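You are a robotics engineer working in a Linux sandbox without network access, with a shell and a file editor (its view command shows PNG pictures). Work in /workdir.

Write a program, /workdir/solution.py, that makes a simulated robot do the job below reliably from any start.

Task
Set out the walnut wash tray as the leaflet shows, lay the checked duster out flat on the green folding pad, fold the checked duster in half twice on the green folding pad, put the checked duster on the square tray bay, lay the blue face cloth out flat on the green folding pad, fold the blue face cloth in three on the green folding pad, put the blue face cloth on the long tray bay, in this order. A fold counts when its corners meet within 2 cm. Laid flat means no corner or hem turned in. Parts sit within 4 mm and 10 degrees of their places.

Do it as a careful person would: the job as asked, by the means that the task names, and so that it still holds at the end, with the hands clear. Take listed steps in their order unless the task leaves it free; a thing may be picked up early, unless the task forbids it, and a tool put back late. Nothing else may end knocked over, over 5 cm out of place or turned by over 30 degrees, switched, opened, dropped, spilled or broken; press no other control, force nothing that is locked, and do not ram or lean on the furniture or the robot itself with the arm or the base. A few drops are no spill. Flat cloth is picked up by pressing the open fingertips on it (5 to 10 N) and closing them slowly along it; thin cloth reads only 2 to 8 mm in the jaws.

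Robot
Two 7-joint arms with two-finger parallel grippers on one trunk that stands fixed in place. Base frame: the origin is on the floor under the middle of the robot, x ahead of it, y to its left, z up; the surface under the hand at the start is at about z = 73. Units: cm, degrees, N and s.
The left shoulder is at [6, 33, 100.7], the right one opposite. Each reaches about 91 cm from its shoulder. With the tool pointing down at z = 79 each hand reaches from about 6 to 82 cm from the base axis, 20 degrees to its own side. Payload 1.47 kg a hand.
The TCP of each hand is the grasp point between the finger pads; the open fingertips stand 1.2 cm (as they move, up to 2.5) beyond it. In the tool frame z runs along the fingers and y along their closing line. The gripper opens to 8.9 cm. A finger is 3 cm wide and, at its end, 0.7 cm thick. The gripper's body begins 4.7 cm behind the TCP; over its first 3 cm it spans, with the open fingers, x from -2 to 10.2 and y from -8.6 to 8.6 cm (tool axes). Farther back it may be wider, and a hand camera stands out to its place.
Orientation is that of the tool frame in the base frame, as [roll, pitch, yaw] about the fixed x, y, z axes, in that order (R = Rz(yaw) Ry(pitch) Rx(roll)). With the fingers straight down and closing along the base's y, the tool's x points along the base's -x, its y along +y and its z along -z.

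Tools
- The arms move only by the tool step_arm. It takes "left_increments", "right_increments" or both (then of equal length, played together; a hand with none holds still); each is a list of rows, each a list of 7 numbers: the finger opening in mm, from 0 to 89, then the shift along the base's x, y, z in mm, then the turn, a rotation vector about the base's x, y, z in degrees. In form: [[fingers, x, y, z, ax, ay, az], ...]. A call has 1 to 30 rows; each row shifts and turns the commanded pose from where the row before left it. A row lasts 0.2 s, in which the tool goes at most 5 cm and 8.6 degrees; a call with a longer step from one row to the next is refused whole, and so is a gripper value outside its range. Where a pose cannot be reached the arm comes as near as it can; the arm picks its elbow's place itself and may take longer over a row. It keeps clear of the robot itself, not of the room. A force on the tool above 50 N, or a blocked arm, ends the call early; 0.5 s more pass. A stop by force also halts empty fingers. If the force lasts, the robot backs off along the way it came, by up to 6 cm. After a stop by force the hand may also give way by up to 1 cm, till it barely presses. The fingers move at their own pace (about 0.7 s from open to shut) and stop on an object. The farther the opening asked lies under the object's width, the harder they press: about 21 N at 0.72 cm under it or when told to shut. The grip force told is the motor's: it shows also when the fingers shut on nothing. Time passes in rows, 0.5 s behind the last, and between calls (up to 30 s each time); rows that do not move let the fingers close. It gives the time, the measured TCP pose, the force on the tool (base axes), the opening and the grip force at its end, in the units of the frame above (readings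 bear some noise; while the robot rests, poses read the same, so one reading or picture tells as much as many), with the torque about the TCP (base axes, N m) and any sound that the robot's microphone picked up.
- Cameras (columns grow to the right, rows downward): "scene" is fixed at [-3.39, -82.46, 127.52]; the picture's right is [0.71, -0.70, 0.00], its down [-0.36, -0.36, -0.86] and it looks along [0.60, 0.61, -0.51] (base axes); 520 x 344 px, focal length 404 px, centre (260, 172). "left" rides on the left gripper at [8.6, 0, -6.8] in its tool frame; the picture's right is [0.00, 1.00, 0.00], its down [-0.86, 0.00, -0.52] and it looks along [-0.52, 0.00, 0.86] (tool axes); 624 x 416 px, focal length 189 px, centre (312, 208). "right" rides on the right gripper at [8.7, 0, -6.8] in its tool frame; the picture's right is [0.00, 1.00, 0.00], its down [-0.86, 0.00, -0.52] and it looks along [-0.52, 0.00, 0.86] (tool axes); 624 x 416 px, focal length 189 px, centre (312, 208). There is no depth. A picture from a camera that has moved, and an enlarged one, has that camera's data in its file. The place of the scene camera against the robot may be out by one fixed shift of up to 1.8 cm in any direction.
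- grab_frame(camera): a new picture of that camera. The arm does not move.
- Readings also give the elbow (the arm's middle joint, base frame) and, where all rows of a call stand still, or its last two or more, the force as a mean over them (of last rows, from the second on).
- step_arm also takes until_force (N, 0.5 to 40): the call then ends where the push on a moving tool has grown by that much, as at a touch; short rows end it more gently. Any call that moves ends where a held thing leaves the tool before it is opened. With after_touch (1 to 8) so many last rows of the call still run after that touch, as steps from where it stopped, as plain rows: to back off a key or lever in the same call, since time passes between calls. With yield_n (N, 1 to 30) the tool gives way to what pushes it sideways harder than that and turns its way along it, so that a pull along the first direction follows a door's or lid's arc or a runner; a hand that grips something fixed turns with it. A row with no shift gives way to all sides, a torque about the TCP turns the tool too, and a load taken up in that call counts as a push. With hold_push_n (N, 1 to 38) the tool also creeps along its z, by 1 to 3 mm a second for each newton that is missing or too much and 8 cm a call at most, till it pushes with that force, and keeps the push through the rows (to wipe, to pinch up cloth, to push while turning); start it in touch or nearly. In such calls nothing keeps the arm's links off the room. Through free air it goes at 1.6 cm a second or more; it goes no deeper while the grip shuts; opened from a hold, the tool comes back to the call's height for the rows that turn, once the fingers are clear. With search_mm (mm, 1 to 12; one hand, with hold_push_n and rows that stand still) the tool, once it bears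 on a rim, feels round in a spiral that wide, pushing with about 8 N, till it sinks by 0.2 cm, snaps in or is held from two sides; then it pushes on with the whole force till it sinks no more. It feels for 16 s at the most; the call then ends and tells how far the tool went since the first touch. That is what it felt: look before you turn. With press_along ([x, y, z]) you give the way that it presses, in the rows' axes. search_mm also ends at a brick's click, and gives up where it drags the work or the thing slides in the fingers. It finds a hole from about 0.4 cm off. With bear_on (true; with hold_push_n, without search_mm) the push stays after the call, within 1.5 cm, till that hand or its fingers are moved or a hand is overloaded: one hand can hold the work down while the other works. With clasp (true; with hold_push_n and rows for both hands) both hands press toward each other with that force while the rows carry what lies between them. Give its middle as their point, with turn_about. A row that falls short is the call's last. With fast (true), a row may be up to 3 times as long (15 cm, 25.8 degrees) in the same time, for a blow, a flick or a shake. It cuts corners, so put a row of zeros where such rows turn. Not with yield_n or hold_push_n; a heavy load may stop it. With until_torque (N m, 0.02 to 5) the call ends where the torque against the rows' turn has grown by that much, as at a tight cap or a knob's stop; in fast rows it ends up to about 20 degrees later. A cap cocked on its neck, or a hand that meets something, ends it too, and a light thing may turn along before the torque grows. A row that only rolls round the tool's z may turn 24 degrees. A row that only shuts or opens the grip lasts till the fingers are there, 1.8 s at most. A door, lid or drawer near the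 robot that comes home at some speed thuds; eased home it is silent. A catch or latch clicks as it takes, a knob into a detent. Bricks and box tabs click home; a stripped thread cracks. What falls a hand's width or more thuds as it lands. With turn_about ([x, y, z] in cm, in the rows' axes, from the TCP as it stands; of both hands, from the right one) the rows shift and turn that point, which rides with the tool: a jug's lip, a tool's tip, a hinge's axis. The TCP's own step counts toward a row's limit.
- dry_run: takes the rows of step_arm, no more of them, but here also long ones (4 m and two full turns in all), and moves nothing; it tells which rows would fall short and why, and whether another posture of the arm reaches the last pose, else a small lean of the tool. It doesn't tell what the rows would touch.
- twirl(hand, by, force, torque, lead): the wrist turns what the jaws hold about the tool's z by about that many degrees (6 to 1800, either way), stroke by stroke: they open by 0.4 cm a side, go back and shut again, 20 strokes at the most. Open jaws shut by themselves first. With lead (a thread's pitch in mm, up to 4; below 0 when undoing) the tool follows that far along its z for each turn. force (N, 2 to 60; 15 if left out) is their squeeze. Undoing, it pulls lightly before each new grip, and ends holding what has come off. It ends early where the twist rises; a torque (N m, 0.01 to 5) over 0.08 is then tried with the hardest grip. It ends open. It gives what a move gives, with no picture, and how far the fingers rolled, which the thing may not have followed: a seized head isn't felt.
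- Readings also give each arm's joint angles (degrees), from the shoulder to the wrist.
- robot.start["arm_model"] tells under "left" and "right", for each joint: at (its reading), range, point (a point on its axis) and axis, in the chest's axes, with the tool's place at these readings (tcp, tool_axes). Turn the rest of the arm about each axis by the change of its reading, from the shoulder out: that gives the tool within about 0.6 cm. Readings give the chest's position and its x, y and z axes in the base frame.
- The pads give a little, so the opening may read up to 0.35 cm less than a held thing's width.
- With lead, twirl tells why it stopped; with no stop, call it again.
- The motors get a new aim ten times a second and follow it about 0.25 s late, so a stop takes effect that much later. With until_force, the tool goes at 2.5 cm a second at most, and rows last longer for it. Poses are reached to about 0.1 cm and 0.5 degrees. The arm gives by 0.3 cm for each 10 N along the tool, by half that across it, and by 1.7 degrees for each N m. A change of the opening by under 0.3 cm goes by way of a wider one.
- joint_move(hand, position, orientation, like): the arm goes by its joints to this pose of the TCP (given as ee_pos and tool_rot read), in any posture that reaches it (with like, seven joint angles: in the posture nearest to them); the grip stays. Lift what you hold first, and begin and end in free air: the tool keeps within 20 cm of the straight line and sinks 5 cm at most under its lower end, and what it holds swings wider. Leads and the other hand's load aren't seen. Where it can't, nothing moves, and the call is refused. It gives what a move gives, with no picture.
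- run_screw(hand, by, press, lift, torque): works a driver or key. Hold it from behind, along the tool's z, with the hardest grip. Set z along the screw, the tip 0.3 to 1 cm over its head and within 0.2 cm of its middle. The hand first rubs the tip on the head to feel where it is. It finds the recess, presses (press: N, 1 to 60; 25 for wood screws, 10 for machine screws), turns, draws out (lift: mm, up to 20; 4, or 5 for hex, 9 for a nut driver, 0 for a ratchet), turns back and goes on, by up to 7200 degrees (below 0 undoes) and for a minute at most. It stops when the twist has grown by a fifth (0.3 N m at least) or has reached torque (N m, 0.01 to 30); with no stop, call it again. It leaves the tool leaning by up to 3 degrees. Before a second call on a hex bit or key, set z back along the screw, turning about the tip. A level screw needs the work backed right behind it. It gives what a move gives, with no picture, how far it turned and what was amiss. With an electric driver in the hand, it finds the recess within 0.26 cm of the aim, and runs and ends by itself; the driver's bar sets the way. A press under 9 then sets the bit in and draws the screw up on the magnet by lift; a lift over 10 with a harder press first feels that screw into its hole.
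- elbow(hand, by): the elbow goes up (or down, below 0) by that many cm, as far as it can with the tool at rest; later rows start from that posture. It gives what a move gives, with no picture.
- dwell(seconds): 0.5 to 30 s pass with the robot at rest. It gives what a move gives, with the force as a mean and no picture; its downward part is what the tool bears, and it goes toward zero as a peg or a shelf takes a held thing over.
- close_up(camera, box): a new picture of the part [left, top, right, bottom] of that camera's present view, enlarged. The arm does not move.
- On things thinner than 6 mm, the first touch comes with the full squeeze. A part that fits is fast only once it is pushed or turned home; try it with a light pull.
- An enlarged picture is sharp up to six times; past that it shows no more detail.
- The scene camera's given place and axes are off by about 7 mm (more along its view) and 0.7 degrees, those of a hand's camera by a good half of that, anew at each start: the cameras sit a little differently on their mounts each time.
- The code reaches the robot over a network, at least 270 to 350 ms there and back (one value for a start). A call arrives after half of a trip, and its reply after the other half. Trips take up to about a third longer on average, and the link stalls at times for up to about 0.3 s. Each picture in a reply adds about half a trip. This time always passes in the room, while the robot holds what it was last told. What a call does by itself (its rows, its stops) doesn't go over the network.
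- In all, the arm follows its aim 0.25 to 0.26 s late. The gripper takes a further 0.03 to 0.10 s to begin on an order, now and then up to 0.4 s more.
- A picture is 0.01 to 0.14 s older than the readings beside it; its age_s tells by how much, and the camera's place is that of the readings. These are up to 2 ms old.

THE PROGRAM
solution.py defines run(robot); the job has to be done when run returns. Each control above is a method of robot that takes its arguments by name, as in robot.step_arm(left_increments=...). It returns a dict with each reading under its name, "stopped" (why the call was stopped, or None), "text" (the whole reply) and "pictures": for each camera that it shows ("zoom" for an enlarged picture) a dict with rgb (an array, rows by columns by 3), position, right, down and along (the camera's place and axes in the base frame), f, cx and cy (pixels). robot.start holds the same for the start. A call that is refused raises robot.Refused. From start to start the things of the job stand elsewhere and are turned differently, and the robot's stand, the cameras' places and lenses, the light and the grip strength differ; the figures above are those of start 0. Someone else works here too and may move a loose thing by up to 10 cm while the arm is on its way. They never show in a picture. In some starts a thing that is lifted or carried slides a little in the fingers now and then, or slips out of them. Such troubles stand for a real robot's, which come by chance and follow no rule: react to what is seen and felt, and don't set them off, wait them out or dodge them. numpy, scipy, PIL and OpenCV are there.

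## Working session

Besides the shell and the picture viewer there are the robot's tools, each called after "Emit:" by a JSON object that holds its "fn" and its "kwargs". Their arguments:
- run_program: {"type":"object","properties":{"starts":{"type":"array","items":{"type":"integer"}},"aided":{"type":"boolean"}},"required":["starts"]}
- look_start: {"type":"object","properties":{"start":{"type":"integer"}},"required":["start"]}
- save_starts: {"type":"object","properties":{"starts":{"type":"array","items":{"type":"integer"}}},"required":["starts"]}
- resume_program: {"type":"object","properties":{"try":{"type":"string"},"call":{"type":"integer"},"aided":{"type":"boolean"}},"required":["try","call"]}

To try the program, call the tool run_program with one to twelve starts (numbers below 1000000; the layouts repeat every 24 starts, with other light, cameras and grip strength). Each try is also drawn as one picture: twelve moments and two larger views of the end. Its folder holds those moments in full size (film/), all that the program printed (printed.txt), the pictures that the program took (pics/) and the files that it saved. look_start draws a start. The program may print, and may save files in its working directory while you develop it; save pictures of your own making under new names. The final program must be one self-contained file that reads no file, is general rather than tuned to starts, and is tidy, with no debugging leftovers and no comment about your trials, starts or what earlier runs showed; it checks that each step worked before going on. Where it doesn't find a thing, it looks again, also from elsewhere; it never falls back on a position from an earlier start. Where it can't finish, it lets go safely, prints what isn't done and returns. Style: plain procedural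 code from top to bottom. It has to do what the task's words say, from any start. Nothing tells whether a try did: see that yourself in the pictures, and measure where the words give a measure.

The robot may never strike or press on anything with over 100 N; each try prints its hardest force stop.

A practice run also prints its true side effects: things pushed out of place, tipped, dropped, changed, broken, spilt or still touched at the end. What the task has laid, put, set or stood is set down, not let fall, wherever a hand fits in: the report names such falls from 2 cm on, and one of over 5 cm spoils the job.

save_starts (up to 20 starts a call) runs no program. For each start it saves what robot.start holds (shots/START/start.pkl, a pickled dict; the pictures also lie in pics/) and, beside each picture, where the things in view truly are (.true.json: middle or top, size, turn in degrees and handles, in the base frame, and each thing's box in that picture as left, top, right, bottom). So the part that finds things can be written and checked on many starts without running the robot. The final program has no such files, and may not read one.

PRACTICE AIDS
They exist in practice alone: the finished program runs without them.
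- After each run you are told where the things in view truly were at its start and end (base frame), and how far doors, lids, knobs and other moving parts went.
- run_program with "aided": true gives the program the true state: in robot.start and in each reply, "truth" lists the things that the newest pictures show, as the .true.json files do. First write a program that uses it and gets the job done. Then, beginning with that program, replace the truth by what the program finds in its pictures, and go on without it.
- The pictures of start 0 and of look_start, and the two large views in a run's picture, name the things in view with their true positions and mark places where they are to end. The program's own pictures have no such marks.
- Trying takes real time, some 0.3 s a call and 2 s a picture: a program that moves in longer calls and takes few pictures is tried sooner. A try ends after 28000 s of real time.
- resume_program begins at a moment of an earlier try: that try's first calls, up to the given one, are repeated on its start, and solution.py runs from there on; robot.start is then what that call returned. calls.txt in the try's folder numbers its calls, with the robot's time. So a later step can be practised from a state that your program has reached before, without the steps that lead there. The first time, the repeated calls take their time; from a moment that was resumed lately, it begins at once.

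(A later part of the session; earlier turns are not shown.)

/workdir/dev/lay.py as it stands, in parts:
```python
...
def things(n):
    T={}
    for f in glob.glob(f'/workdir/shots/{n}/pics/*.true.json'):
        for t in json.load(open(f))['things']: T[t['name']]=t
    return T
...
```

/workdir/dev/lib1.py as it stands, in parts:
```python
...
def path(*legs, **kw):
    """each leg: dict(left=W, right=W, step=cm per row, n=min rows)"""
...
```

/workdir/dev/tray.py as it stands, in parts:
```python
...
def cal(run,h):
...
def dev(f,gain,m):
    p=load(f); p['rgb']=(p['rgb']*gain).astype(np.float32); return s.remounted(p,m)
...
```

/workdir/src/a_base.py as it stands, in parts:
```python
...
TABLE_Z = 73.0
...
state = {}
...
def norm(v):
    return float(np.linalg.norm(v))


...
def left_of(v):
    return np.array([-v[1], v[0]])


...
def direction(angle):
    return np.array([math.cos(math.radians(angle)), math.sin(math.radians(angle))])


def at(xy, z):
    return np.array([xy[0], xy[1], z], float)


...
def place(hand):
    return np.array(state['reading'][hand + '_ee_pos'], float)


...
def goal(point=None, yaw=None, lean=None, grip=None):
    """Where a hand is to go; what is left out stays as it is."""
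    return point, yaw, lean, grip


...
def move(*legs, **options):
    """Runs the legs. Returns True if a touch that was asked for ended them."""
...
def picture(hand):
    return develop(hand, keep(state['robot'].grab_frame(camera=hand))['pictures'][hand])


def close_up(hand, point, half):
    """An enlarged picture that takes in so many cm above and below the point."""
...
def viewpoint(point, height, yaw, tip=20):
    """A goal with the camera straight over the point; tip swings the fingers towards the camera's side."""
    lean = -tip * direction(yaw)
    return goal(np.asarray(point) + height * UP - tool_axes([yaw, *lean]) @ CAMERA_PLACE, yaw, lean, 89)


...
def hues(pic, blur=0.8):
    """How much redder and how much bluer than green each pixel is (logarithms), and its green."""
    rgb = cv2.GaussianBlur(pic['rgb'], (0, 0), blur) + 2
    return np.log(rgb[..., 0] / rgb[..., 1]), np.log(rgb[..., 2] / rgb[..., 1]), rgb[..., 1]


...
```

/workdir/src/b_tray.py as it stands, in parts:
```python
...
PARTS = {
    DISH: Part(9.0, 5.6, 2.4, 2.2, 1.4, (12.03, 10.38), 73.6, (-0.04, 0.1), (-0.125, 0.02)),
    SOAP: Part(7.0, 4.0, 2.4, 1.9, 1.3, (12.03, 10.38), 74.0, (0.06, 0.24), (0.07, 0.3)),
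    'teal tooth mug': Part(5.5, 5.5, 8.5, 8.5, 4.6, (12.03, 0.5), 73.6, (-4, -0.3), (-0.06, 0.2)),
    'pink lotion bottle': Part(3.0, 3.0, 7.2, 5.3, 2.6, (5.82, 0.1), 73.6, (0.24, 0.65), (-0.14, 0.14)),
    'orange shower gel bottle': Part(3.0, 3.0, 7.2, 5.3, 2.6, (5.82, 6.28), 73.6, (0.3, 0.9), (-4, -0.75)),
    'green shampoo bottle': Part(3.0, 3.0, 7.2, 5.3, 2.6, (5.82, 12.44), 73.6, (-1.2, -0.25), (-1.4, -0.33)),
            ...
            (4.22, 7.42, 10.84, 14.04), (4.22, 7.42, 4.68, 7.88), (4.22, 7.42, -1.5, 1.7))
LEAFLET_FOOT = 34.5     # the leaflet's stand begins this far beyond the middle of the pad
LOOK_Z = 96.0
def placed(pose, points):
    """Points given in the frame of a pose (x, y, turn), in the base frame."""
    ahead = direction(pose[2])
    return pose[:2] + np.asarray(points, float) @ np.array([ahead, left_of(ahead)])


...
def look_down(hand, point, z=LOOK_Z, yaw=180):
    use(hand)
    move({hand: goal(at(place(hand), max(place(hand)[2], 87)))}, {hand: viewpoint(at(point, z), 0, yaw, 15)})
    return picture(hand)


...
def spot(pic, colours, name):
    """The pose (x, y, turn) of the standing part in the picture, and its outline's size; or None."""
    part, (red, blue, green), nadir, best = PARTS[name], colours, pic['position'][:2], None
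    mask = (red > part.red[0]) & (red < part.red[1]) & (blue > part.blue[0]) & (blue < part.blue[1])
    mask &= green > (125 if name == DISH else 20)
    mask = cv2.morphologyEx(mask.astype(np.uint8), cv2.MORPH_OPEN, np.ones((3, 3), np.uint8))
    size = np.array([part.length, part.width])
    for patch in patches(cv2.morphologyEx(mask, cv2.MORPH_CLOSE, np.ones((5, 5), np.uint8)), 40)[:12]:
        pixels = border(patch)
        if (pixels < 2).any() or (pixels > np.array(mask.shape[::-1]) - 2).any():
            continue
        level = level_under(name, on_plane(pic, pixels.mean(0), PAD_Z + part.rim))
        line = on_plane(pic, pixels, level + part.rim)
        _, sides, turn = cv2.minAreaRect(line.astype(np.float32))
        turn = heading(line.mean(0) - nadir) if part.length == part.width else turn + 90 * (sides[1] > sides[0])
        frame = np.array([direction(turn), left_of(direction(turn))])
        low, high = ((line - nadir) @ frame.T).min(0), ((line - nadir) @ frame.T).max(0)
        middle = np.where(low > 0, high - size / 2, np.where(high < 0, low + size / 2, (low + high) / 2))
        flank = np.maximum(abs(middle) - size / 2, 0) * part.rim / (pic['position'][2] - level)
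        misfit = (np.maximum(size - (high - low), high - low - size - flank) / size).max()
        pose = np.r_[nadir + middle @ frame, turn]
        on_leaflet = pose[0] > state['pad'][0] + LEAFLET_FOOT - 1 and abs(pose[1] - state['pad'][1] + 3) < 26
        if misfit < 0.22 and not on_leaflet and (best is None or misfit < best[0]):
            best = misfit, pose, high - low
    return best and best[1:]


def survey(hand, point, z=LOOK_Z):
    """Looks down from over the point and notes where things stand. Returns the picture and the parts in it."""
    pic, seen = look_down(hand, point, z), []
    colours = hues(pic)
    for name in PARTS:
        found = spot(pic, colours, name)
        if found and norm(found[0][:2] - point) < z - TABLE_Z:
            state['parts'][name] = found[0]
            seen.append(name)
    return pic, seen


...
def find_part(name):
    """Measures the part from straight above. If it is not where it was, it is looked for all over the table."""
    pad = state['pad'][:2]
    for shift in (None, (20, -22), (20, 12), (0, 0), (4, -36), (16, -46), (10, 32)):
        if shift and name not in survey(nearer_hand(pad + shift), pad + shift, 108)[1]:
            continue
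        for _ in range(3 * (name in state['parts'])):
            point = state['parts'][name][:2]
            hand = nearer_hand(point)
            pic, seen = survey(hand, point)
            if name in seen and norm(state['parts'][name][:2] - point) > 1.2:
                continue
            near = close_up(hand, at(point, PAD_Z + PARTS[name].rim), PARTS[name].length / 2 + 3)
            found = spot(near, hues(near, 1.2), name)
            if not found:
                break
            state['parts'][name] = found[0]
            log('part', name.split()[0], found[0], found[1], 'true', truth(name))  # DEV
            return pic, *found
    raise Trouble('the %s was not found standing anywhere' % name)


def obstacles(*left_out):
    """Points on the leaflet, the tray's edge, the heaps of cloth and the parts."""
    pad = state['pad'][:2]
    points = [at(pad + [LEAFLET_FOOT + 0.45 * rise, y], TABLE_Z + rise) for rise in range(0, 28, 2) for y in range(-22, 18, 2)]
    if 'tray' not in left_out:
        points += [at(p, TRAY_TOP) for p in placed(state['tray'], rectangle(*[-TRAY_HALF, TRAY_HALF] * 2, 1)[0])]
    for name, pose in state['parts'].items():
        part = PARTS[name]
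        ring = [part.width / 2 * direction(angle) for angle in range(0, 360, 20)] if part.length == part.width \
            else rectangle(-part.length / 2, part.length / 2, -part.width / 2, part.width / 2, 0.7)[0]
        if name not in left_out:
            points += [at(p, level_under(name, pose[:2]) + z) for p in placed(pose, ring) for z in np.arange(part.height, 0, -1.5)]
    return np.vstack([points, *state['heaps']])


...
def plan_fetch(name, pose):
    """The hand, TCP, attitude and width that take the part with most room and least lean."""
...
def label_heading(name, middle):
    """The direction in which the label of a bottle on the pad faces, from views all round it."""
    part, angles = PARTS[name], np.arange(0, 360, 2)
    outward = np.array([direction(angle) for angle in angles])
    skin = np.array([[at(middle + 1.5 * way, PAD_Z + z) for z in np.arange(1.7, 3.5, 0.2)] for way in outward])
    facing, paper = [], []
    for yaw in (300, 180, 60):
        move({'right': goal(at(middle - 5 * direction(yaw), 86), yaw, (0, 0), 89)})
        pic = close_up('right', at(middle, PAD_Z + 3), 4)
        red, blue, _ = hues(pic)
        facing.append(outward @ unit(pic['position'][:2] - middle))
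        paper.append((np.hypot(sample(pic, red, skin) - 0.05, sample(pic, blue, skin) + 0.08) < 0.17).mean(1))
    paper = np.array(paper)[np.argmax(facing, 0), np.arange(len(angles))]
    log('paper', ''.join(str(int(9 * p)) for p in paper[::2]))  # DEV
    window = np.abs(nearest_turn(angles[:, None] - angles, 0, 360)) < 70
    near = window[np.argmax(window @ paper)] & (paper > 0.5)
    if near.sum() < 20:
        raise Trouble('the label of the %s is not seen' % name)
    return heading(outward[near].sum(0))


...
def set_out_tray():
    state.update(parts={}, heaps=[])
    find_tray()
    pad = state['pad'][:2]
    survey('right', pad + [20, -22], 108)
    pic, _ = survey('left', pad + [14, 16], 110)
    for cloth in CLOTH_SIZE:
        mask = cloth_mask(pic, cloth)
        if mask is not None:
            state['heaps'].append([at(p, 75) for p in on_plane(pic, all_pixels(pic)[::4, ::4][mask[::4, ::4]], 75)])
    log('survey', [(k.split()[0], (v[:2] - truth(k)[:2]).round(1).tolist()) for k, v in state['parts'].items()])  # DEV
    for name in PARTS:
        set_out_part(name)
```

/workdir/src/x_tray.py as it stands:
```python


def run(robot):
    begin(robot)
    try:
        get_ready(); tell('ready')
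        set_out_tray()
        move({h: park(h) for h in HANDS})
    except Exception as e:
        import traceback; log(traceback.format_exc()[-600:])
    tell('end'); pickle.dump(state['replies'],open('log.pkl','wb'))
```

View /workdir/dev/m.png

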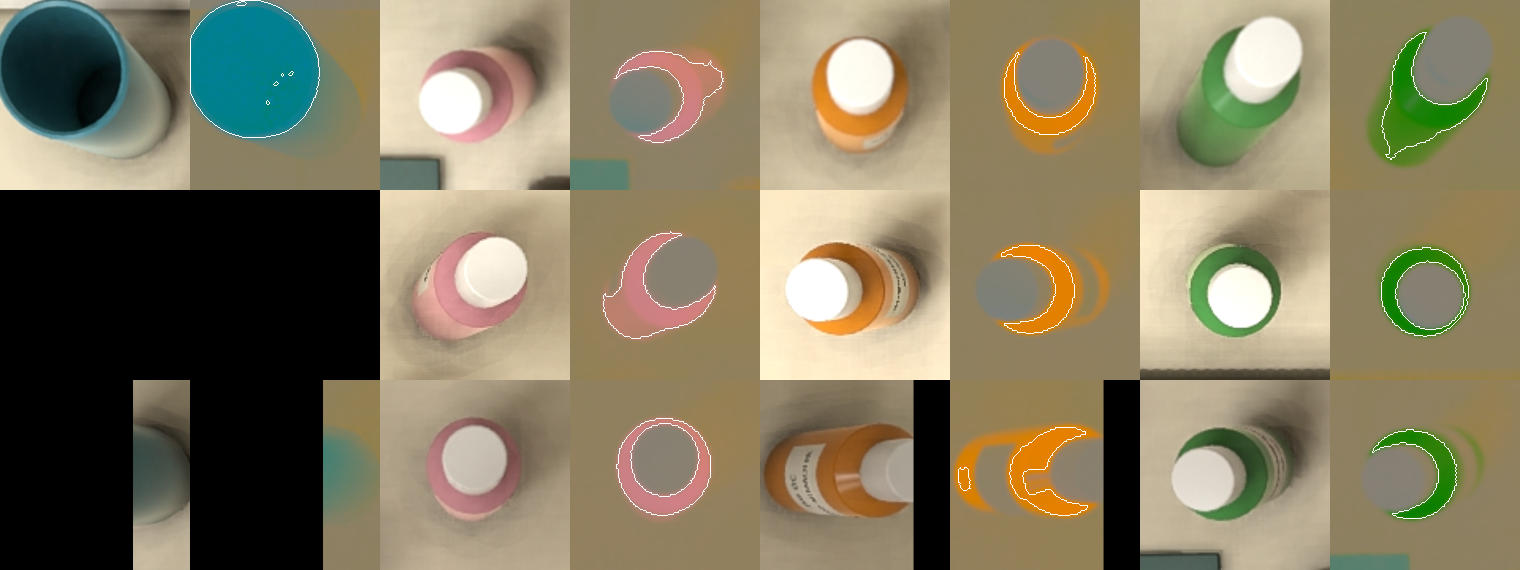

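```bash
cd /workdir; python3 - <<'E'
p='/workdir/src/b_tray.py'; s=open(p).read()
def rep(a,b):
    global s
    assert s.count(a)==1,(a,s.count(a)); s=s.replace(a,b)
rep("(0.24, 0.65), (-0.14, 0.14)","(0.14, 1.0), (-0.11, 0.1)")
rep("(0.3, 0.9), (-4, -0.75)","(0.3, 0.9), (-4, -0.7)")
rep("LEAFLET_FOOT = 34.5 ","LEAFLET_FOOT = 31.5 ")
rep("for y in range(-22, 18, 2)]","for y in range(-25, 21, 2)]")
rep("""    mask = cv2.morphologyEx(mask.astype(np.uint8), cv2.MORPH_OPEN, np.ones((3, 3), np.uint8))
""","""    mask = cv2.medianBlur(mask.astype(np.uint8), 3)
""")
rep("""        middle = np.where(low > 0""","""        if 'bottle' in name:    # the cap hides the far side of the shoulder
            high[0] += 1.2 * np.clip((low[0] + high[0]) / 2 / (pic['position'][2] - level - part.rim) - 0.08, 0, 1)
        middle = np.where(low > 0""")
rep("LEAFLET_FOOT - 1 and","LEAFLET_FOOT + 2 and")
rep("misfit < 0.22 and","misfit < 0.3 and")
rep("""    move({hand: goal(at(place(hand), max(place(hand)[2], 87)))}, {hand: viewpoint(at(point, z), 0, yaw, 15)})
    return picture(hand)
""","""    move({hand: goal(at(place(hand), max(place(hand)[2], 87)))}, {hand: viewpoint(at(point, z), 0, yaw, 15)})
    return close_up(hand, at(point, TABLE_Z), 0.58 * (z - TABLE_Z))
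""")
rep("""        if found and norm(found[0][:2] - point) < z - TABLE_Z:
""","""        if found:
""")
rep("""    survey('right', pad + [20, -22], 108)
    pic, _ = survey('left', pad + [14, 16], 110)
""","""    survey('right', pad + [21, -23], 108)
    survey('left', pad + [21, 13], 108)
    pic = picture('left')
""")
rep("(20, -22), (20, 12)","(21, -23), (21, 13)")
rep("goal(at(middle - 5 * direction(yaw), 86), yaw","goal(at(middle - 9 * direction(yaw), 84), yaw")
open(p,'w').write(s)
E
cat src/a_base.py src/b_tray.py src/c_cloth.py src/x_tray.py > solution.py
cat > /tmp/g.py <<'E'
import sys; sys.path.insert(0,'/workdir/dev')
from tray import *
from lay import things
import time
np.set_printoptions(precision=2,suppress=True,linewidth=170)
s.log=lambda *a: 0
for n in range(8,15):
    run=f'/workdir/runs/008_start{n}'; T=things(n); P=np.array(T['green folding pad']['top'])
    F=sorted(glob.glob(run+'/pics/*.png'),key=lambda f:(int(os.path.basename(f).split('_')[0]),f))
    s.state.update(pad=np.r_[P[:2],0],tray=np.r_[P[:2]+[0,-36],0])
    for h,ii in (('right',(9,10)),):
        g,m,pd=cal(run,h)
        for i in ii:
            p=dev(F[i],g,m); c=s.hues(p); out=[]
            for k in list(s.PARTS)[3:]:
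                f=s.spot(p,c,k)
                if f: out.append((k[:2],(f[0][:2]-T[k]['centre'][:2]).round(1).tolist()))
            print(n,h,i,out)
# plans on all layouts
s.state['shoulder']={'left':np.array([6,33,100.7]),'right':np.array([6,-33,100.7])}
for n in range(24):
    T=things(n); P=np.array(T['green folding pad']['top'])
    s.state.update(pad=np.r_[P[:2],0],tray=np.r_[P[:2]+[0,-36],0],heaps=[],parts={k:np.r_[T[k]['centre'][:2],T[k]['yaw']] for k in s.PARTS})
    out=[]; t=time.time()
    for k in s.PARTS:
        h,p,a,w,o=s.plan_fetch(k,s.state['parts'][k]); d=s.direction(a[0])
        out.append(f"{k[:2]} {h[0]} y{a[0]:.0f} p{a[1:]@d:.0f} r{a[1:]@s.left_of(d):.0f} c{s.state['room']:.1f}")
        s.state['parts'][k]=np.r_[s.placed(s.state['tray'],s.PARTS[k].place),90]
    print(n,' | '.join(out),f'{time.time()-t:.0f}s')
E
python3 /tmp/g.py 2>&1 | grep -v mount
```

```text
8 right 9 [('pi', [0.2, -0.6]), ('gr', [-0.9, 0.6])]
8 right 10 [('pi', [0.1, -0.2]), ('or', [-0.4, -0.1]), ('gr', [-0.3, 0.2])]
9 right 9 [('pi', [-0.3, 0.5])]
9 right 10 [('pi', [-0.2, 0.4]), ('or', [-0.1, -0.3]), ('gr', [-0.3, -0.0])]
10 right 9 [('pi', [-0.4, 0.7]), ('gr', [0.4, 0.7])]
10 right 10 [('pi', [-0.3, 0.4]), ('or', [-0.1, -0.3]), ('gr', [-0.1, 0.2])]
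11 right 9 [('pi', [-0.2, -0.4]), ('or', [-0.4, 1.1])]
11 right 10 [('pi', [-0.1, -0.2]), ('or', [-0.0, 0.4]), ('gr', [-0.0, 0.0])]
12 right 9 [('pi', [0.1, 0.1]), ('gr', [0.0, 1.0])]
12 right 10 [('or', [0.1, -0.0])]
13 right 9 [('pi', [-0.1, 0.2])]
13 right 10 [('pi', [0.1, 0.1]), ('or', [0.1, 0.4]), ('gr', [0.2, -0.3])]
14 right 9 []
14 right 10 [('or', [0.2, -0.1]), ('gr', [-0.3, -0.2])]
0 wh l y105 p-25 r0 c3.3 | li l y268 p0 r0 c7.4 | te r y180 p-5 r0 c1.7 | pi r y135 p0 r0 c1.4 | or r y165 p0 r0 c1.8 | gr r y180 p0 r0 c3.0 1s
1 wh r y259 p-25 r4 c1.9 | li l y205 p0 r0 c6.0 | te r y180 p-10 r0 c2.3 | pi r y195 p-25 r-0 c1.2 | or r y180 p0 r0 c1.6 | gr r y180 p0 r0 c2.7 1s
2 wh l y262 p-0 r20 c1.1 | li l y236 p0 r0 c5.2 | te r y135 p0 r0 c2.0 | pi l y135 p0 r0 c1.4 | or r y180 p0 r0 c4.0 | gr r y180 p0 r0 c1.3 1s
3 wh r y273 p-5 r4 c1.5 | li l y236 p0 r0 c2.7 | te r y180 p0 r0 c2.5 | pi r y180 p0 r0 c1.7 | or r y135 p0 r0 c1.9 | gr r y180 p0 r0 c4.6 1s
4 wh l y95 p0 r0 c2.0 | li r y238 p0 r0 c1.7 | te r y165 p0 r0 c2.3 | pi l y180 p-15 r0 c1.6 | or r y180 p0 r0 c3.2 | gr r y180 p0 r0 c2.7 1s
5 wh r y282 p0 r0 c3.0 | li l y188 p-5 r0 c1.3 | te r y180 p0 r0 c1.8 | pi r y180 p0 r0 c2.4 | or r y180 p0 r0 c1.4 | gr r y135 p0 r0 c1.4 1s
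6 wh r y223 p0 r0 c2.1 | li l y239 p0 r0 c3.6 | te r y255 p0 r0 c1.3 | pi r y195 p0 r0 c1.9 | or r y180 p0 r0 c3.1 | gr r y180 p5 r0 c1.6 1s
7 wh l y20 p0 r0 c3.7 | li l y322 p0 r0 c2.3 | te r y225 p-5 r0 c1.6 | pi r y135 p0 r0 c1.4 | or r y180 p0 r0 c6.3 | gr r y180 p0 r0 c3.3 1s
8 wh l y201 p0 r0 c1.9 | li l y152 p0 r0 c2.2 | te r y135 p-5 r-0 c1.3 | pi r y180 p0 r0 c2.5 | or r y150 p0 r0 c1.8 | gr r y180 p-5 r0 c2.2 1s
9 wh r y272 p0 r0 c2.6 | li l y241 p0 r0 c2.5 | te r y195 p0 r0 c2.1 | pi r y180 p0 r0 c3.7 | or r y180 p0 r0 c1.6 | gr r y150 p0 r0 c1.3 1s
10 wh l y269 p0 r0 c2.4 | li l y207 p0 r0 c4.2 | te l y180 p0 r0 c2.7 | pi r y180 p0 r0 c1.9 | or r y180 p0 r0 c2.2 | gr r y180 p0 r0 c2.6 1s
11 wh l y210 p-5 r-0 c1.3 | li l y159 p-5 r0 c1.2 | te l y135 p-5 r-0 c1.5 | pi r y120 p0 r0 c1.9 | or r y180 p0 r0 c3.6 | gr r y180 p0 r0 c2.1 1s
12 wh l y113 p-25 r0 c1.8 | li l y223 p-10 r0 c2.4 | te r y180 p-15 r0 c2.6 | pi r y180 p0 r0 c5.1 | or r y150 p0 r0 c2.3 | gr r y180 p0 r0 c4.0 1s
13 wh l y93 p-25 r-8 c1.5 | li l y196 p-15 r8 c1.2 | te r y180 p-5 r0 c3.1 | pi r y150 p0 r0 c3.1 | or r y180 p0 r0 c3.8 | gr r y180 p0 r0 c3.1 1s
14 wh r y247 p-25 r-0 c2.8 | li l y169 p-10 r-0 c2.0 | te r y180 p-5 r0 c3.2 | pi l y180 p0 r0 c7.6 | or r y180 p0 r0 c1.8 | gr r y150 p-5 r0 c2.3 1s
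15 wh l y261 p0 r4 c3.4 | li l y137 p0 r0 c1.9 | te l y180 p-10 r0 c1.5 | pi r y180 p-15 r0 c1.2 | or r y150 p0 r0 c1.4 | gr r y180 p0 r0 c2.5 1s
16 wh l y270 p-20 r16 c0.7 | li l y261 p0 r0 c2.2 | te r y180 p0 r0 c3.8 | pi r y180 p0 r0 c3.2 | or r y45 p0 r0 c1.3 | gr l y180 p0 r0 c2.2 2s
17 wh r y180 p-25 r-4 c1.2 | li l y232 p-5 r0 c1.8 | te r y180 p0 r0 c1.6 | pi r y165 p0 r0 c1.6 | or r y135 p0 r0 c1.7 | gr r y180 p0 r0 c2.4 1s
18 wh l y16 p-5 r-8 c1.2 | li l y241 p0 r0 c1.9 | te r y150 p-10 r0 c1.2 | pi r y180 p0 r0 c3.1 | or r y180 p0 r0 c3.6 | gr r y360 p10 r0 c1.2 1s
19 wh l y195 p0 r0 c1.8 | li l y301 p0 r0 c3.6 | te l y135 p0 r0 c2.0 | pi r y180 p0 r0 c2.3 | or r y120 p0 r0 c1.7 | gr r y180 p0 r0 c3.1 1s
20 wh l y118 p-20 r-0 c1.3 | li r y262 p-5 r-8 c1.3 | te r y180 p0 r0 c3.9 | pi r y120 p0 r0 c2.1 | or r y180 p-5 r0 c1.5 | gr r y180 p-25 r0 c1.3 1s
21 wh l y264 p-5 r4 c1.3 | li l y191 p-10 r-0 c1.4 | te r y120 p0 r0 c1.4 | pi l y180 p0 r0 c8.0 | or r y195 p0 r0 c2.2 | gr r y150 p0 r0 c2.9 1s
22 wh l y97 p-20 r0 c1.9 | li l y204 p-10 r-0 c2.1 | te r y180 p-20 r0 c1.9 | pi r y225 p0 r0 c1.5 | or r y180 p0 r0 c4.4 | gr r y180 p-5 r0 c6.1 1s
23 wh l y98 p0 r0 c3.8 | li l y262 p0 r0 c6.6 | te r y135 p0 r0 c1.4 | pi r y135 p0 r0 c1.3 | or r y180 p0 r0 c1.4 | gr r y180 p0 r0 c1.8 1s
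```

Emit:
{"fn": "run_program", "kwargs": {"starts": [0,1,2,4,8,12,13,14,16,17,20,22], "aided": true}}

```text
start 0: the program ran to its end; ended at 594 s after 236 calls; force stops 0; side effects: none; picture: runs/012_start0/film.png
truly, at the start (base frame, cm): white soap dish middle [74.2, -0.9, 74.2], turned -75.0 degrees; lilac guest soap middle [70.5, 12.4, 74.2], turned 88.0 degrees; teal tooth mug middle [73.8, -13.5, 77.2], turned -121.0 degrees; green shampoo bottle middle [72.5, -29.0, 76.6], turned -93.0 degrees; orange shower gel bottle middle [74.1, -38.0, 76.6], turned 12.0 degrees; pink lotion bottle middle [71.8, -22.5, 76.6], turned 65.0 degrees; checked duster middle [43.1, 19.0, 74.8]; green folding pad top [50.5, -11.5, 73.3], turned 90.0 degrees; square tray bay top [44.3, -41.2, 73.6], turned 90.0 degrees; blue face cloth middle [63.1, 24.0, 75.3]; long tray bay top [50.5, -56.6, 73.6], turned 90.0 degrees; walnut wash tray middle [50.5, -47.5, 73.9], turned -90.0 degrees
truly, at the end (base frame, cm): white soap dish middle [60.9, -37.3, 74.8], turned -90.0 degrees; lilac guest soap middle [61.0, -37.2, 76.0], turned 90.0 degrees; teal tooth mug middle [61.0, -47.1, 77.8], turned -122.0 degrees; green shampoo bottle middle [54.6, -35.4, 77.2], turned -87.0 degrees; orange shower gel bottle middle [54.5, -41.5, 77.2], turned -84.0 degrees; pink lotion bottle middle [54.6, -47.6, 77.2], turned -89.0 degrees; checked duster middle [43.1, 19.0, 74.8]; green folding pad top [50.5, -11.5, 73.3], turned 90.0 degrees; square tray bay top [42.6, -41.6, 73.6], turned 91.0 degrees; blue face cloth middle [63.1, 24.0, 75.3]; long tray bay top [49.0, -57.0, 73.6], turned 91.0 degrees; walnut wash tray middle [48.9, -47.9, 73.9], turned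 -89.0 degrees

start 1: the program ran to its end; ended at 457 s after 227 calls; force stops 0; side effects: none; picture: runs/012_start1/film.png
truly, at the start (base frame, cm): white soap dish middle [74.7, 0.9, 74.2], turned -101.0 degrees; lilac guest soap middle [73.0, 21.9, 74.2], turned 25.0 degrees; teal tooth mug middle [76.5, -12.9, 77.2], turned -168.0 degrees; green shampoo bottle middle [70.5, -25.4, 76.6], turned -102.0 degrees; orange shower gel bottle middle [70.1, -36.2, 76.6], turned 90.0 degrees; pink lotion bottle middle [80.8, -29.3, 76.6], turned 148.0 degrees; checked duster middle [46.2, 28.5, 75.0]; green folding pad top [50.5, -1.5, 73.3], turned 90.0 degrees; square tray bay top [44.3, -31.2, 73.6], turned 90.0 degrees; blue face cloth middle [62.8, 29.7, 75.2]; long tray bay top [50.5, -46.6, 73.6], turned 90.0 degrees; walnut wash tray middle [50.5, -37.5, 73.9], turned -90.0 degrees
truly, at the end (base frame, cm): white soap dish middle [62.6, -27.0, 74.8], turned -90.0 degrees; lilac guest soap middle [52.4, -4.6, 74.5], turned 24.0 degrees; teal tooth mug middle [76.5, -12.9, 77.2], turned -168.0 degrees; green shampoo bottle middle [70.5, -25.4, 76.6], turned -102.0 degrees; orange shower gel bottle middle [70.1, -36.2, 76.6], turned 90.0 degrees; pink lotion bottle middle [80.8, -29.3, 76.6], turned 148.0 degrees; checked duster middle [46.2, 28.5, 75.0]; green folding pad top [50.5, -1.5, 73.3], turned 90.0 degrees; square tray bay top [44.3, -31.2, 73.6], turned 90.0 degrees; blue face cloth middle [62.8, 29.7, 75.2]; long tray bay top [50.5, -46.6, 73.6], turned 90.0 degrees; walnut wash tray middle [50.5, -37.5, 73.9], turned -90.0 degrees; wash tray leaflet middle [93.2, -2.2, 86.3], turned -89.0 degrees

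start 2: the program ran to its end; ended at 1062 s after 476 calls; force stops 0; side effects: none; picture: runs/012_start2/film.png
truly, at the start (base frame, cm): white soap dish middle [68.3, 12.1, 74.2], turned -98.0 degrees; lilac guest soap middle [62.5, 27.7, 74.2], turned 56.0 degrees; teal tooth mug middle [66.5, -12.3, 77.2], turned -39.0 degrees; green shampoo bottle middle [65.5, -20.2, 76.6], turned -61.0 degrees; orange shower gel bottle middle [61.4, -5.0, 76.6], turned 177.0 degrees; pink lotion bottle middle [65.6, 3.7, 76.6], turned 81.0 degrees; checked duster middle [27.2, 39.6, 75.0]; green folding pad top [40.5, 8.5, 73.3], turned 90.0 degrees; square tray bay top [34.3, -21.2, 73.6], turned 90.0 degrees; blue face cloth middle [45.9, 36.1, 74.8]; long tray bay top [40.5, -36.6, 73.6], turned 90.0 degrees; walnut wash tray middle [40.5, -27.5, 73.9], turned -90.0 degrees
truly, at the end (base frame, cm): white soap dish middle [52.4, -17.0, 74.8], turned -90.0 degrees; lilac guest soap middle [52.7, -16.9, 76.0], turned 91.0 degrees; teal tooth mug middle [52.3, -26.9, 77.8], turned -41.0 degrees; green shampoo bottle middle [44.3, -11.1, 76.2], turned -128.0 degrees; orange shower gel bottle middle [46.3, -21.2, 77.2], turned -89.0 degrees; pink lotion bottle middle [46.3, -27.4, 77.2], turned -82.0 degrees; checked duster middle [27.2, 39.6, 75.0]; green folding pad top [40.5, 8.5, 73.3], turned 90.0 degrees; square tray bay top [34.2, -21.2, 73.6], turned 90.0 degrees; blue face cloth middle [45.9, 36.1, 74.8]; long tray bay top [40.4, -36.6, 73.6], turned 90.0 degrees; walnut wash tray middle [40.4, -27.5, 73.9], turned -90.0 degrees

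start 4: the program ran to its end; ended at 491 s after 158 calls; force stops 0; side effects: none; picture: runs/012_start4/film.png
truly, at the start (base frame, cm): white soap dish middle [68.6, 9.7, 74.2], turned 95.0 degrees; lilac guest soap middle [70.3, -6.7, 74.2], turned 148.0 degrees; teal tooth mug middle [71.3, -29.8, 77.2], turned 175.0 degrees; green shampoo bottle middle [67.8, -20.2, 76.6], turned -129.0 degrees; orange shower gel bottle middle [67.0, -39.1, 76.6], turned -18.0 degrees; pink lotion bottle middle [73.1, 1.2, 76.6], turned 86.0 degrees; checked duster middle [40.0, 30.1, 75.2]; green folding pad top [45.5, -1.5, 73.3], turned 90.0 degrees; square tray bay top [39.3, -31.2, 73.6], turned 90.0 degrees; blue face cloth middle [65.7, 31.2, 74.9]; long tray bay top [45.5, -46.6, 73.6], turned 90.0 degrees; walnut wash tray middle [45.5, -37.5, 73.9], turned -90.0 degrees
truly, at the end (base frame, cm): white soap dish middle [47.5, -4.6, 74.5], turned 90.0 degrees; lilac guest soap middle [70.3, -6.7, 74.2], turned 148.0 degrees; teal tooth mug middle [71.3, -29.8, 77.2], turned 175.0 degrees; green shampoo bottle middle [67.8, -20.2, 76.6], turned -129.0 degrees; orange shower gel bottle middle [67.0, -39.1, 76.6], turned -18.0 degrees; pink lotion bottle middle [73.1, 1.2, 76.6], turned 86.0 degrees; checked duster middle [40.0, 30.1, 75.2]; green folding pad top [45.5, -1.5, 73.3], turned 90.0 degrees; square tray bay top [39.0, -30.7, 73.6], turned 91.0 degrees; blue face cloth middle [65.7, 31.2, 74.9]; long tray bay top [45.6, -46.0, 73.6], turned 91.0 degrees; walnut wash tray middle [45.4, -36.9, 73.9], turned -89.0 degrees; wash tray leaflet middle [87.9, -6.8, 86.3], turned -89.0 degrees

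start 8: the program ran to its end; ended at 453 s after 153 calls; force stops 0; side effects: none; picture: runs/012_start8/film.png
truly, at the start (base frame, cm): white soap dish middle [68.2, 4.1, 74.2], turned -159.0 degrees; lilac guest soap middle [68.0, 21.8, 74.2], turned 152.0 degrees; teal tooth mug middle [73.0, -12.9, 77.2], turned 51.0 degrees; green shampoo bottle middle [75.9, -27.5, 76.6], turned 88.0 degrees; orange shower gel bottle middle [72.3, -21.7, 76.6], turned -19.0 degrees; pink lotion bottle middle [65.3, -15.8, 76.6], turned -162.0 degrees; checked duster middle [43.5, 33.2, 75.0]; green folding pad top [45.5, 3.5, 73.3], turned 90.0 degrees; square tray bay top [39.3, -26.2, 73.6], turned 90.0 degrees; blue face cloth middle [59.8, 29.3, 74.7]; long tray bay top [45.5, -41.6, 73.6], turned 90.0 degrees
truly, at the end (base frame, cm): white soap dish middle [47.5, 0.5, 74.5], turned -90.0 degrees; lilac guest soap middle [68.0, 21.8, 74.2], turned 152.0 degrees; teal tooth mug middle [73.0, -12.9, 77.2], turned 51.0 degrees; green shampoo bottle middle [75.9, -27.5, 76.6], turned 88.0 degrees; orange shower gel bottle middle [72.3, -21.7, 76.6], turned -19.0 degrees; pink lotion bottle middle [65.3, -15.8, 76.6], turned -162.0 degrees; checked duster middle [43.5, 33.2, 75.0]; green folding pad top [45.5, 3.5, 73.3], turned 90.0 degrees; square tray bay top [38.4, -26.5, 73.6], turned 90.0 degrees; blue face cloth middle [59.8, 29.3, 74.7]; long tray bay top [44.6, -41.9, 73.6], turned 90.0 degrees; walnut wash tray middle [44.7, -32.8, 73.9], turned -90.0 degrees; wash tray leaflet middle [87.9, 0.0, 86.3], turned -90.0 degrees

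start 12: the program ran to its end; ended at 452 s after 154 calls; force stops 0; side effects: none; picture: runs/012_start12/film.png
truly, at the start (base frame, cm): white soap dish middle [76.2, 3.2, 74.2], turned -67.0 degrees; lilac guest soap middle [76.2, 17.0, 74.2], turned 43.0 degrees; teal tooth mug middle [77.1, -10.6, 77.2], turned 40.0 degrees; green shampoo bottle middle [73.1, -41.7, 76.6], turned 14.0 degrees; orange shower gel bottle middle [75.4, -25.6, 76.6], turned -162.0 degrees; pink lotion bottle middle [70.1, -5.6, 76.6], turned 92.0 degrees; checked duster middle [36.3, 26.4, 74.4]; green folding pad top [50.5, -1.5, 73.3], turned 90.0 degrees; square tray bay top [44.3, -31.2, 73.6], turned 90.0 degrees; blue face cloth middle [60.4, 28.7, 75.2]; long tray bay top [50.5, -46.6, 73.6], turned 90.0 degrees; walnut wash tray middle [50.5, -37.5, 73.9], turned -90.0 degrees; wash tray leaflet middle [92.9, -5.0, 86.3], turned -90.0 degrees
truly, at the end (base frame, cm): white soap dish middle [52.5, -4.8, 74.5], turned -90.0 degrees; lilac guest soap middle [76.2, 17.0, 74.2], turned 43.0 degrees; teal tooth mug middle [77.1, -10.6, 77.2], turned 40.0 degrees; green shampoo bottle middle [73.1, -41.7, 76.6], turned 14.0 degrees; orange shower gel bottle middle [75.4, -25.6, 76.6], turned -162.0 degrees; pink lotion bottle middle [70.1, -5.6, 76.6], turned 92.0 degrees; checked duster middle [36.3, 26.4, 74.4]; green folding pad top [50.5, -1.5, 73.3], turned 90.0 degrees; square tray bay top [43.8, -31.3, 73.6], turned 89.0 degrees; blue face cloth middle [60.4, 28.7, 75.2]; long tray bay top [49.9, -46.8, 73.6], turned 89.0 degrees; walnut wash tray middle [50.0, -37.7, 73.9], turned -91.0 degrees; wash tray leaflet middle [92.9, -5.0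, 86.3], turned -90.0 degrees

start 13: the program ran to its end; ended at 541 s after 218 calls; force stops 0; side effects: none; picture: runs/012_start13/film.png
truly, at the start (base frame, cm): white soap dish middle [76.6, 3.3, 74.2], turned -87.0 degrees; lilac guest soap middle [81.2, 22.6, 74.2], turned 16.0 degrees; teal tooth mug middle [73.5, -8.8, 77.2], turned -159.0 degrees; green shampoo bottle middle [70.9, -20.0, 76.6], turned 19.0 degrees; orange shower gel bottle middle [72.8, -41.6, 76.6], turned -152.0 degrees; pink lotion bottle middle [75.5, -27.1, 76.6], turned -10.0 degrees; checked duster middle [36.3, 26.9, 74.6]; green folding pad top [50.5, -1.5, 73.3], turned 90.0 degrees; square tray bay top [44.3, -31.2, 73.6], turned 90.0 degrees; blue face cloth middle [63.4, 23.8, 74.9]; long tray bay top [50.5, -46.6, 73.6], turned 90.0 degrees; walnut wash tray middle [50.5, -37.5, 73.9], turned -90.0 degrees
truly, at the end (base frame, cm): white soap dish middle [62.4, -26.9, 74.8], turned -90.0 degrees; lilac guest soap middle [62.6, -26.8, 76.0], turned 91.0 degrees; teal tooth mug middle [62.3, -36.8, 77.8], turned -157.0 degrees; green shampoo bottle middle [56.2, -24.8, 77.2], turned -90.0 degrees; orange shower gel bottle middle [56.2, -31.0, 77.2], turned -91.0 degrees; pink lotion bottle middle [56.2, -37.2, 77.2], turned -91.0 degrees; checked duster middle [36.3, 26.9, 74.6]; green folding pad top [50.5, -1.5, 73.3], turned 90.0 degrees; square tray bay top [44.1, -31.1, 73.6], turned 90.0 degrees; blue face cloth middle [63.4, 23.8, 74.9]; long tray bay top [50.4, -46.5, 73.6], turned 90.0 degrees; walnut wash tray middle [50.4, -37.4, 73.9], turned -90.0 degrees

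start 14: the program ran to its end; ended at 490 s after 158 calls; force stops 0; side effects: none; picture: runs/012_start14/film.png
truly, at the start (base frame, cm): white soap dish middle [74.2, 4.4, 74.2], turned -113.0 degrees; lilac guest soap middle [75.4, 16.3, 74.2], turned 169.0 degrees; teal tooth mug middle [74.2, -10.6, 77.2], turned 7.0 degrees; green shampoo bottle middle [77.3, -26.3, 76.6], turned -173.0 degrees; orange shower gel bottle middle [69.6, -25.8, 76.6], turned -89.0 degrees; pink lotion bottle middle [67.4, 18.5, 76.6], turned -92.0 degrees; checked duster middle [45.5, 18.9, 75.3]; green folding pad top [50.5, -1.5, 73.3], turned 90.0 degrees; square tray bay top [44.3, -31.2, 73.6], turned 90.0 degrees; blue face cloth middle [65.4, 30.6, 74.7]; long tray bay top [50.5, -46.6, 73.6], turned 90.0 degrees; walnut wash tray middle [50.5, -37.5, 73.9], turned -90.0 degrees
truly, at the end (base frame, cm): white soap dish middle [52.6, -4.4, 74.5], turned -90.0 degrees; lilac guest soap middle [75.4, 16.3, 74.2], turned 169.0 degrees; teal tooth mug middle [74.2, -10.6, 77.2], turned 7.0 degrees; green shampoo bottle middle [77.3, -26.3, 76.6], turned -173.0 degrees; orange shower gel bottle middle [69.6, -25.8, 76.6], turned -89.0 degrees; pink lotion bottle middle [67.4, 18.5, 76.6], turned -92.0 degrees; checked duster middle [45.5, 18.9, 75.3]; green folding pad top [50.5, -1.5, 73.3], turned 90.0 degrees; square tray bay top [43.5, -30.6, 73.6], turned 91.0 degrees; blue face cloth middle [65.4, 30.6, 74.7]; long tray bay top [49.9, -45.9, 73.6], turned 91.0 degrees; walnut wash tray middle [49.8, -36.8, 73.9], turned -89.0 degrees; wash tray leaflet middle [92.2, -1.5, 86.3], turned -86.0 degrees

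start 16: the program ran to its end; ended at 485 s after 155 calls; force stops 0; side effects: none; picture: runs/012_start16/film.png
truly, at the start (base frame, cm): white soap dish middle [68.4, 10.1, 74.2], turned 90.0 degrees; lilac guest soap middle [60.2, 11.5, 74.2], turned -99.0 degrees; teal tooth mug middle [61.2, -1.8, 77.2], turned 90.0 degrees; green shampoo bottle middle [63.3, 22.8, 76.6], turned 120.0 degrees; orange shower gel bottle middle [68.1, -3.9, 76.6], turned -165.0 degrees; pink lotion bottle middle [61.7, -23.9, 76.6], turned -76.0 degrees; checked duster middle [37.4, 40.0, 74.7]; green folding pad top [40.5, 8.5, 73.3], turned 90.0 degrees; square tray bay top [34.3, -21.2, 73.6], turned 90.0 degrees; blue face cloth middle [53.7, 42.4, 74.8]; long tray bay top [40.5, -36.6, 73.6], turned 90.0 degrees; walnut wash tray middle [40.5, -27.5, 73.9], turned -90.0 degrees; wash tray leaflet middle [82.9, 5.0, 86.3], turned -90.0 degrees
truly, at the end (base frame, cm): white soap dish middle [42.7, 5.6, 74.5], turned 90.0 degrees; lilac guest soap middle [60.2, 11.5, 74.2], turned -99.0 degrees; teal tooth mug middle [61.2, -1.8, 77.2], turned 90.0 degrees; green shampoo bottle middle [63.3, 22.8, 76.6], turned 120.0 degrees; orange shower gel bottle middle [68.1, -3.9, 76.6], turned -165.0 degrees; pink lotion bottle middle [61.7, -23.9, 76.6], turned -76.0 degrees; checked duster middle [37.4, 40.0, 74.7]; green folding pad top [40.5, 8.5, 73.3], turned 90.0 degrees; square tray bay top [33.8, -21.5, 73.6], turned 91.0 degrees; blue face cloth middle [53.7, 42.4, 74.8]; long tray bay top [40.2, -36.9, 73.6], turned 91.0 degrees; walnut wash tray middle [40.1, -27.8, 73.9], turned -89.0 degrees; wash tray leaflet middle [84.3, 5.0,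 86.3], turned -92.0 degrees

start 17: the program ran to its end; ended at 768 s after 312 calls; force stops 0; side effects: none; picture: runs/012_start17/film.png
truly, at the start (base frame, cm): white soap dish middle [69.6, -1.7, 74.2], turned 0.0 degrees; lilac guest soap middle [71.6, 7.9, 74.2], turned -128.0 degrees; teal tooth mug middle [69.8, -14.4, 77.2], turned -2.0 degrees; green shampoo bottle middle [68.1, -32.2, 76.6], turned 118.0 degrees; orange shower gel bottle middle [70.5, -22.8, 76.6], turned -29.0 degrees; pink lotion bottle middle [69.5, -41.0, 76.6], turned 132.0 degrees; checked duster middle [38.2, 17.5, 75.0]; green folding pad top [45.5, -6.5, 73.3], turned 90.0 degrees; square tray bay top [39.3, -36.2, 73.6], turned 90.0 degrees; blue face cloth middle [61.2, 28.8, 74.7]; long tray bay top [45.5, -51.6, 73.6], turned 90.0 degrees; walnut wash tray middle [45.5, -42.5, 73.9], turned -90.0 degrees
truly, at the end (base frame, cm): white soap dish middle [56.5, -31.6, 74.8], turned 91.0 degrees; lilac guest soap middle [56.6, -31.7, 76.0], turned -89.0 degrees; teal tooth mug middle [56.5, -41.7, 77.8], turned -2.0 degrees; green shampoo bottle middle [50.2, -29.8, 77.2], turned -87.0 degrees; orange shower gel bottle middle [50.1, -35.9, 77.2], turned -90.0 degrees; pink lotion bottle middle [50.2, -42.1, 77.2], turned -88.0 degrees; checked duster middle [38.1, 17.2, 74.9]; green folding pad top [45.5, -6.5, 73.3], turned 90.0 degrees; square tray bay top [38.1, -36.0, 73.6], turned 91.0 degrees; blue face cloth middle [61.2, 28.8, 74.7]; long tray bay top [44.5, -51.3, 73.6], turned 91.0 degrees; walnut wash tray middle [44.4, -42.2, 73.9], turned -89.0 degrees

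start 20: the program ran to its end; ended at 475 s after 154 calls; force stops 0; side effects: none; picture: runs/012_start20/film.png
truly, at the start (base frame, cm): white soap dish middle [71.6, -3.2, 74.2], turned -62.0 degrees; lilac guest soap middle [67.7, -26.6, 74.2], turned 172.0 degrees; teal tooth mug middle [67.6, -35.3, 77.2], turned -9.0 degrees; green shampoo bottle middle [75.0, -21.9, 76.6], turned 76.0 degrees; orange shower gel bottle middle [76.7, -36.9, 76.6], turned 15.0 degrees; pink lotion bottle middle [71.8, -15.3, 76.6], turned -51.0 degrees; checked duster middle [35.0, 21.5, 75.1]; green folding pad top [45.5, -6.5, 73.3], turned 90.0 degrees; square tray bay top [39.3, -36.2, 73.6], turned 90.0 degrees; blue face cloth middle [58.4, 18.7, 74.9]; long tray bay top [45.5, -51.6, 73.6], turned 90.0 degrees; walnut wash tray middle [45.5, -42.5, 73.9], turned -90.0 degrees
truly, at the end (base frame, cm): white soap dish middle [47.5, -9.7, 74.5], turned -93.0 degrees; lilac guest soap middle [67.7, -26.6, 74.2], turned 172.0 degrees; teal tooth mug middle [67.6, -35.3, 77.2], turned -9.0 degrees; green shampoo bottle middle [75.0, -21.9, 76.6], turned 76.0 degrees; orange shower gel bottle middle [76.7, -36.9, 76.6], turned 15.0 degrees; pink lotion bottle middle [71.8, -15.3, 76.6], turned -51.0 degrees; checked duster middle [35.0, 21.5, 75.1]; green folding pad top [45.5, -6.5, 73.3], turned 90.0 degrees; square tray bay top [39.5, -34.3, 73.6], turned 88.0 degrees; blue face cloth middle [58.4, 18.7, 74.9]; long tray bay top [45.1, -49.9, 73.6], turned 88.0 degrees; walnut wash tray middle [45.5, -40.8, 73.9], turned -92.0 degrees; wash tray leaflet middle [87.9, -10.0, 86.3], turned -90.0 degrees

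start 22: the program ran to its end; ended at 650 s after 268 calls; force stops 0; side effects: none; picture: runs/012_start22/film.png
truly, at the start (base frame, cm): white soap dish middle [75.2, 8.2, 74.2], turned -83.0 degrees; lilac guest soap middle [75.4, 18.2, 74.2], turned -156.0 degrees; teal tooth mug middle [76.7, -2.0, 77.2], turned 38.0 degrees; green shampoo bottle middle [77.5, -31.7, 76.6], turned -106.0 degrees; orange shower gel bottle middle [70.9, -9.1, 76.6], turned 172.0 degrees; pink lotion bottle middle [70.7, -16.5, 76.6], turned -92.0 degrees; checked duster middle [39.6, 30.5, 74.6]; green folding pad top [50.5, 3.5, 73.3], turned 90.0 degrees; square tray bay top [44.3, -26.2, 73.6], turned 90.0 degrees; blue face cloth middle [60.5, 32.4, 75.2]; long tray bay top [50.5, -41.6, 73.6], turned 90.0 degrees; walnut wash tray middle [50.5, -32.5, 73.9], turned -90.0 degrees; wash tray leaflet middle [92.9, 0.0, 86.3], turned -90.0 degrees
truly, at the end (base frame, cm): white soap dish middle [62.4, -22.3, 74.8], turned -90.0 degrees; lilac guest soap middle [62.3, -22.1, 76.0], turned -90.0 degrees; teal tooth mug middle [62.4, -32.4, 77.8], turned 32.0 degrees; green shampoo bottle middle [56.2, -20.2, 77.2], turned -88.0 degrees; orange shower gel bottle middle [56.2, -26.4, 77.2], turned -90.0 degrees; pink lotion bottle middle [56.1, -32.7, 77.2], turned -87.0 degrees; checked duster middle [39.6, 30.5, 74.6]; green folding pad top [50.5, 3.5, 73.3], turned 90.0 degrees; square tray bay top [44.1, -26.4, 73.6], turned 90.0 degrees; blue face cloth middle [60.5, 32.4, 75.2]; long tray bay top [50.3, -41.8, 73.6], turned 90.0 degrees; walnut wash tray middle [50.3, -32.7, 73.9], turned -90.0 degrees
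```

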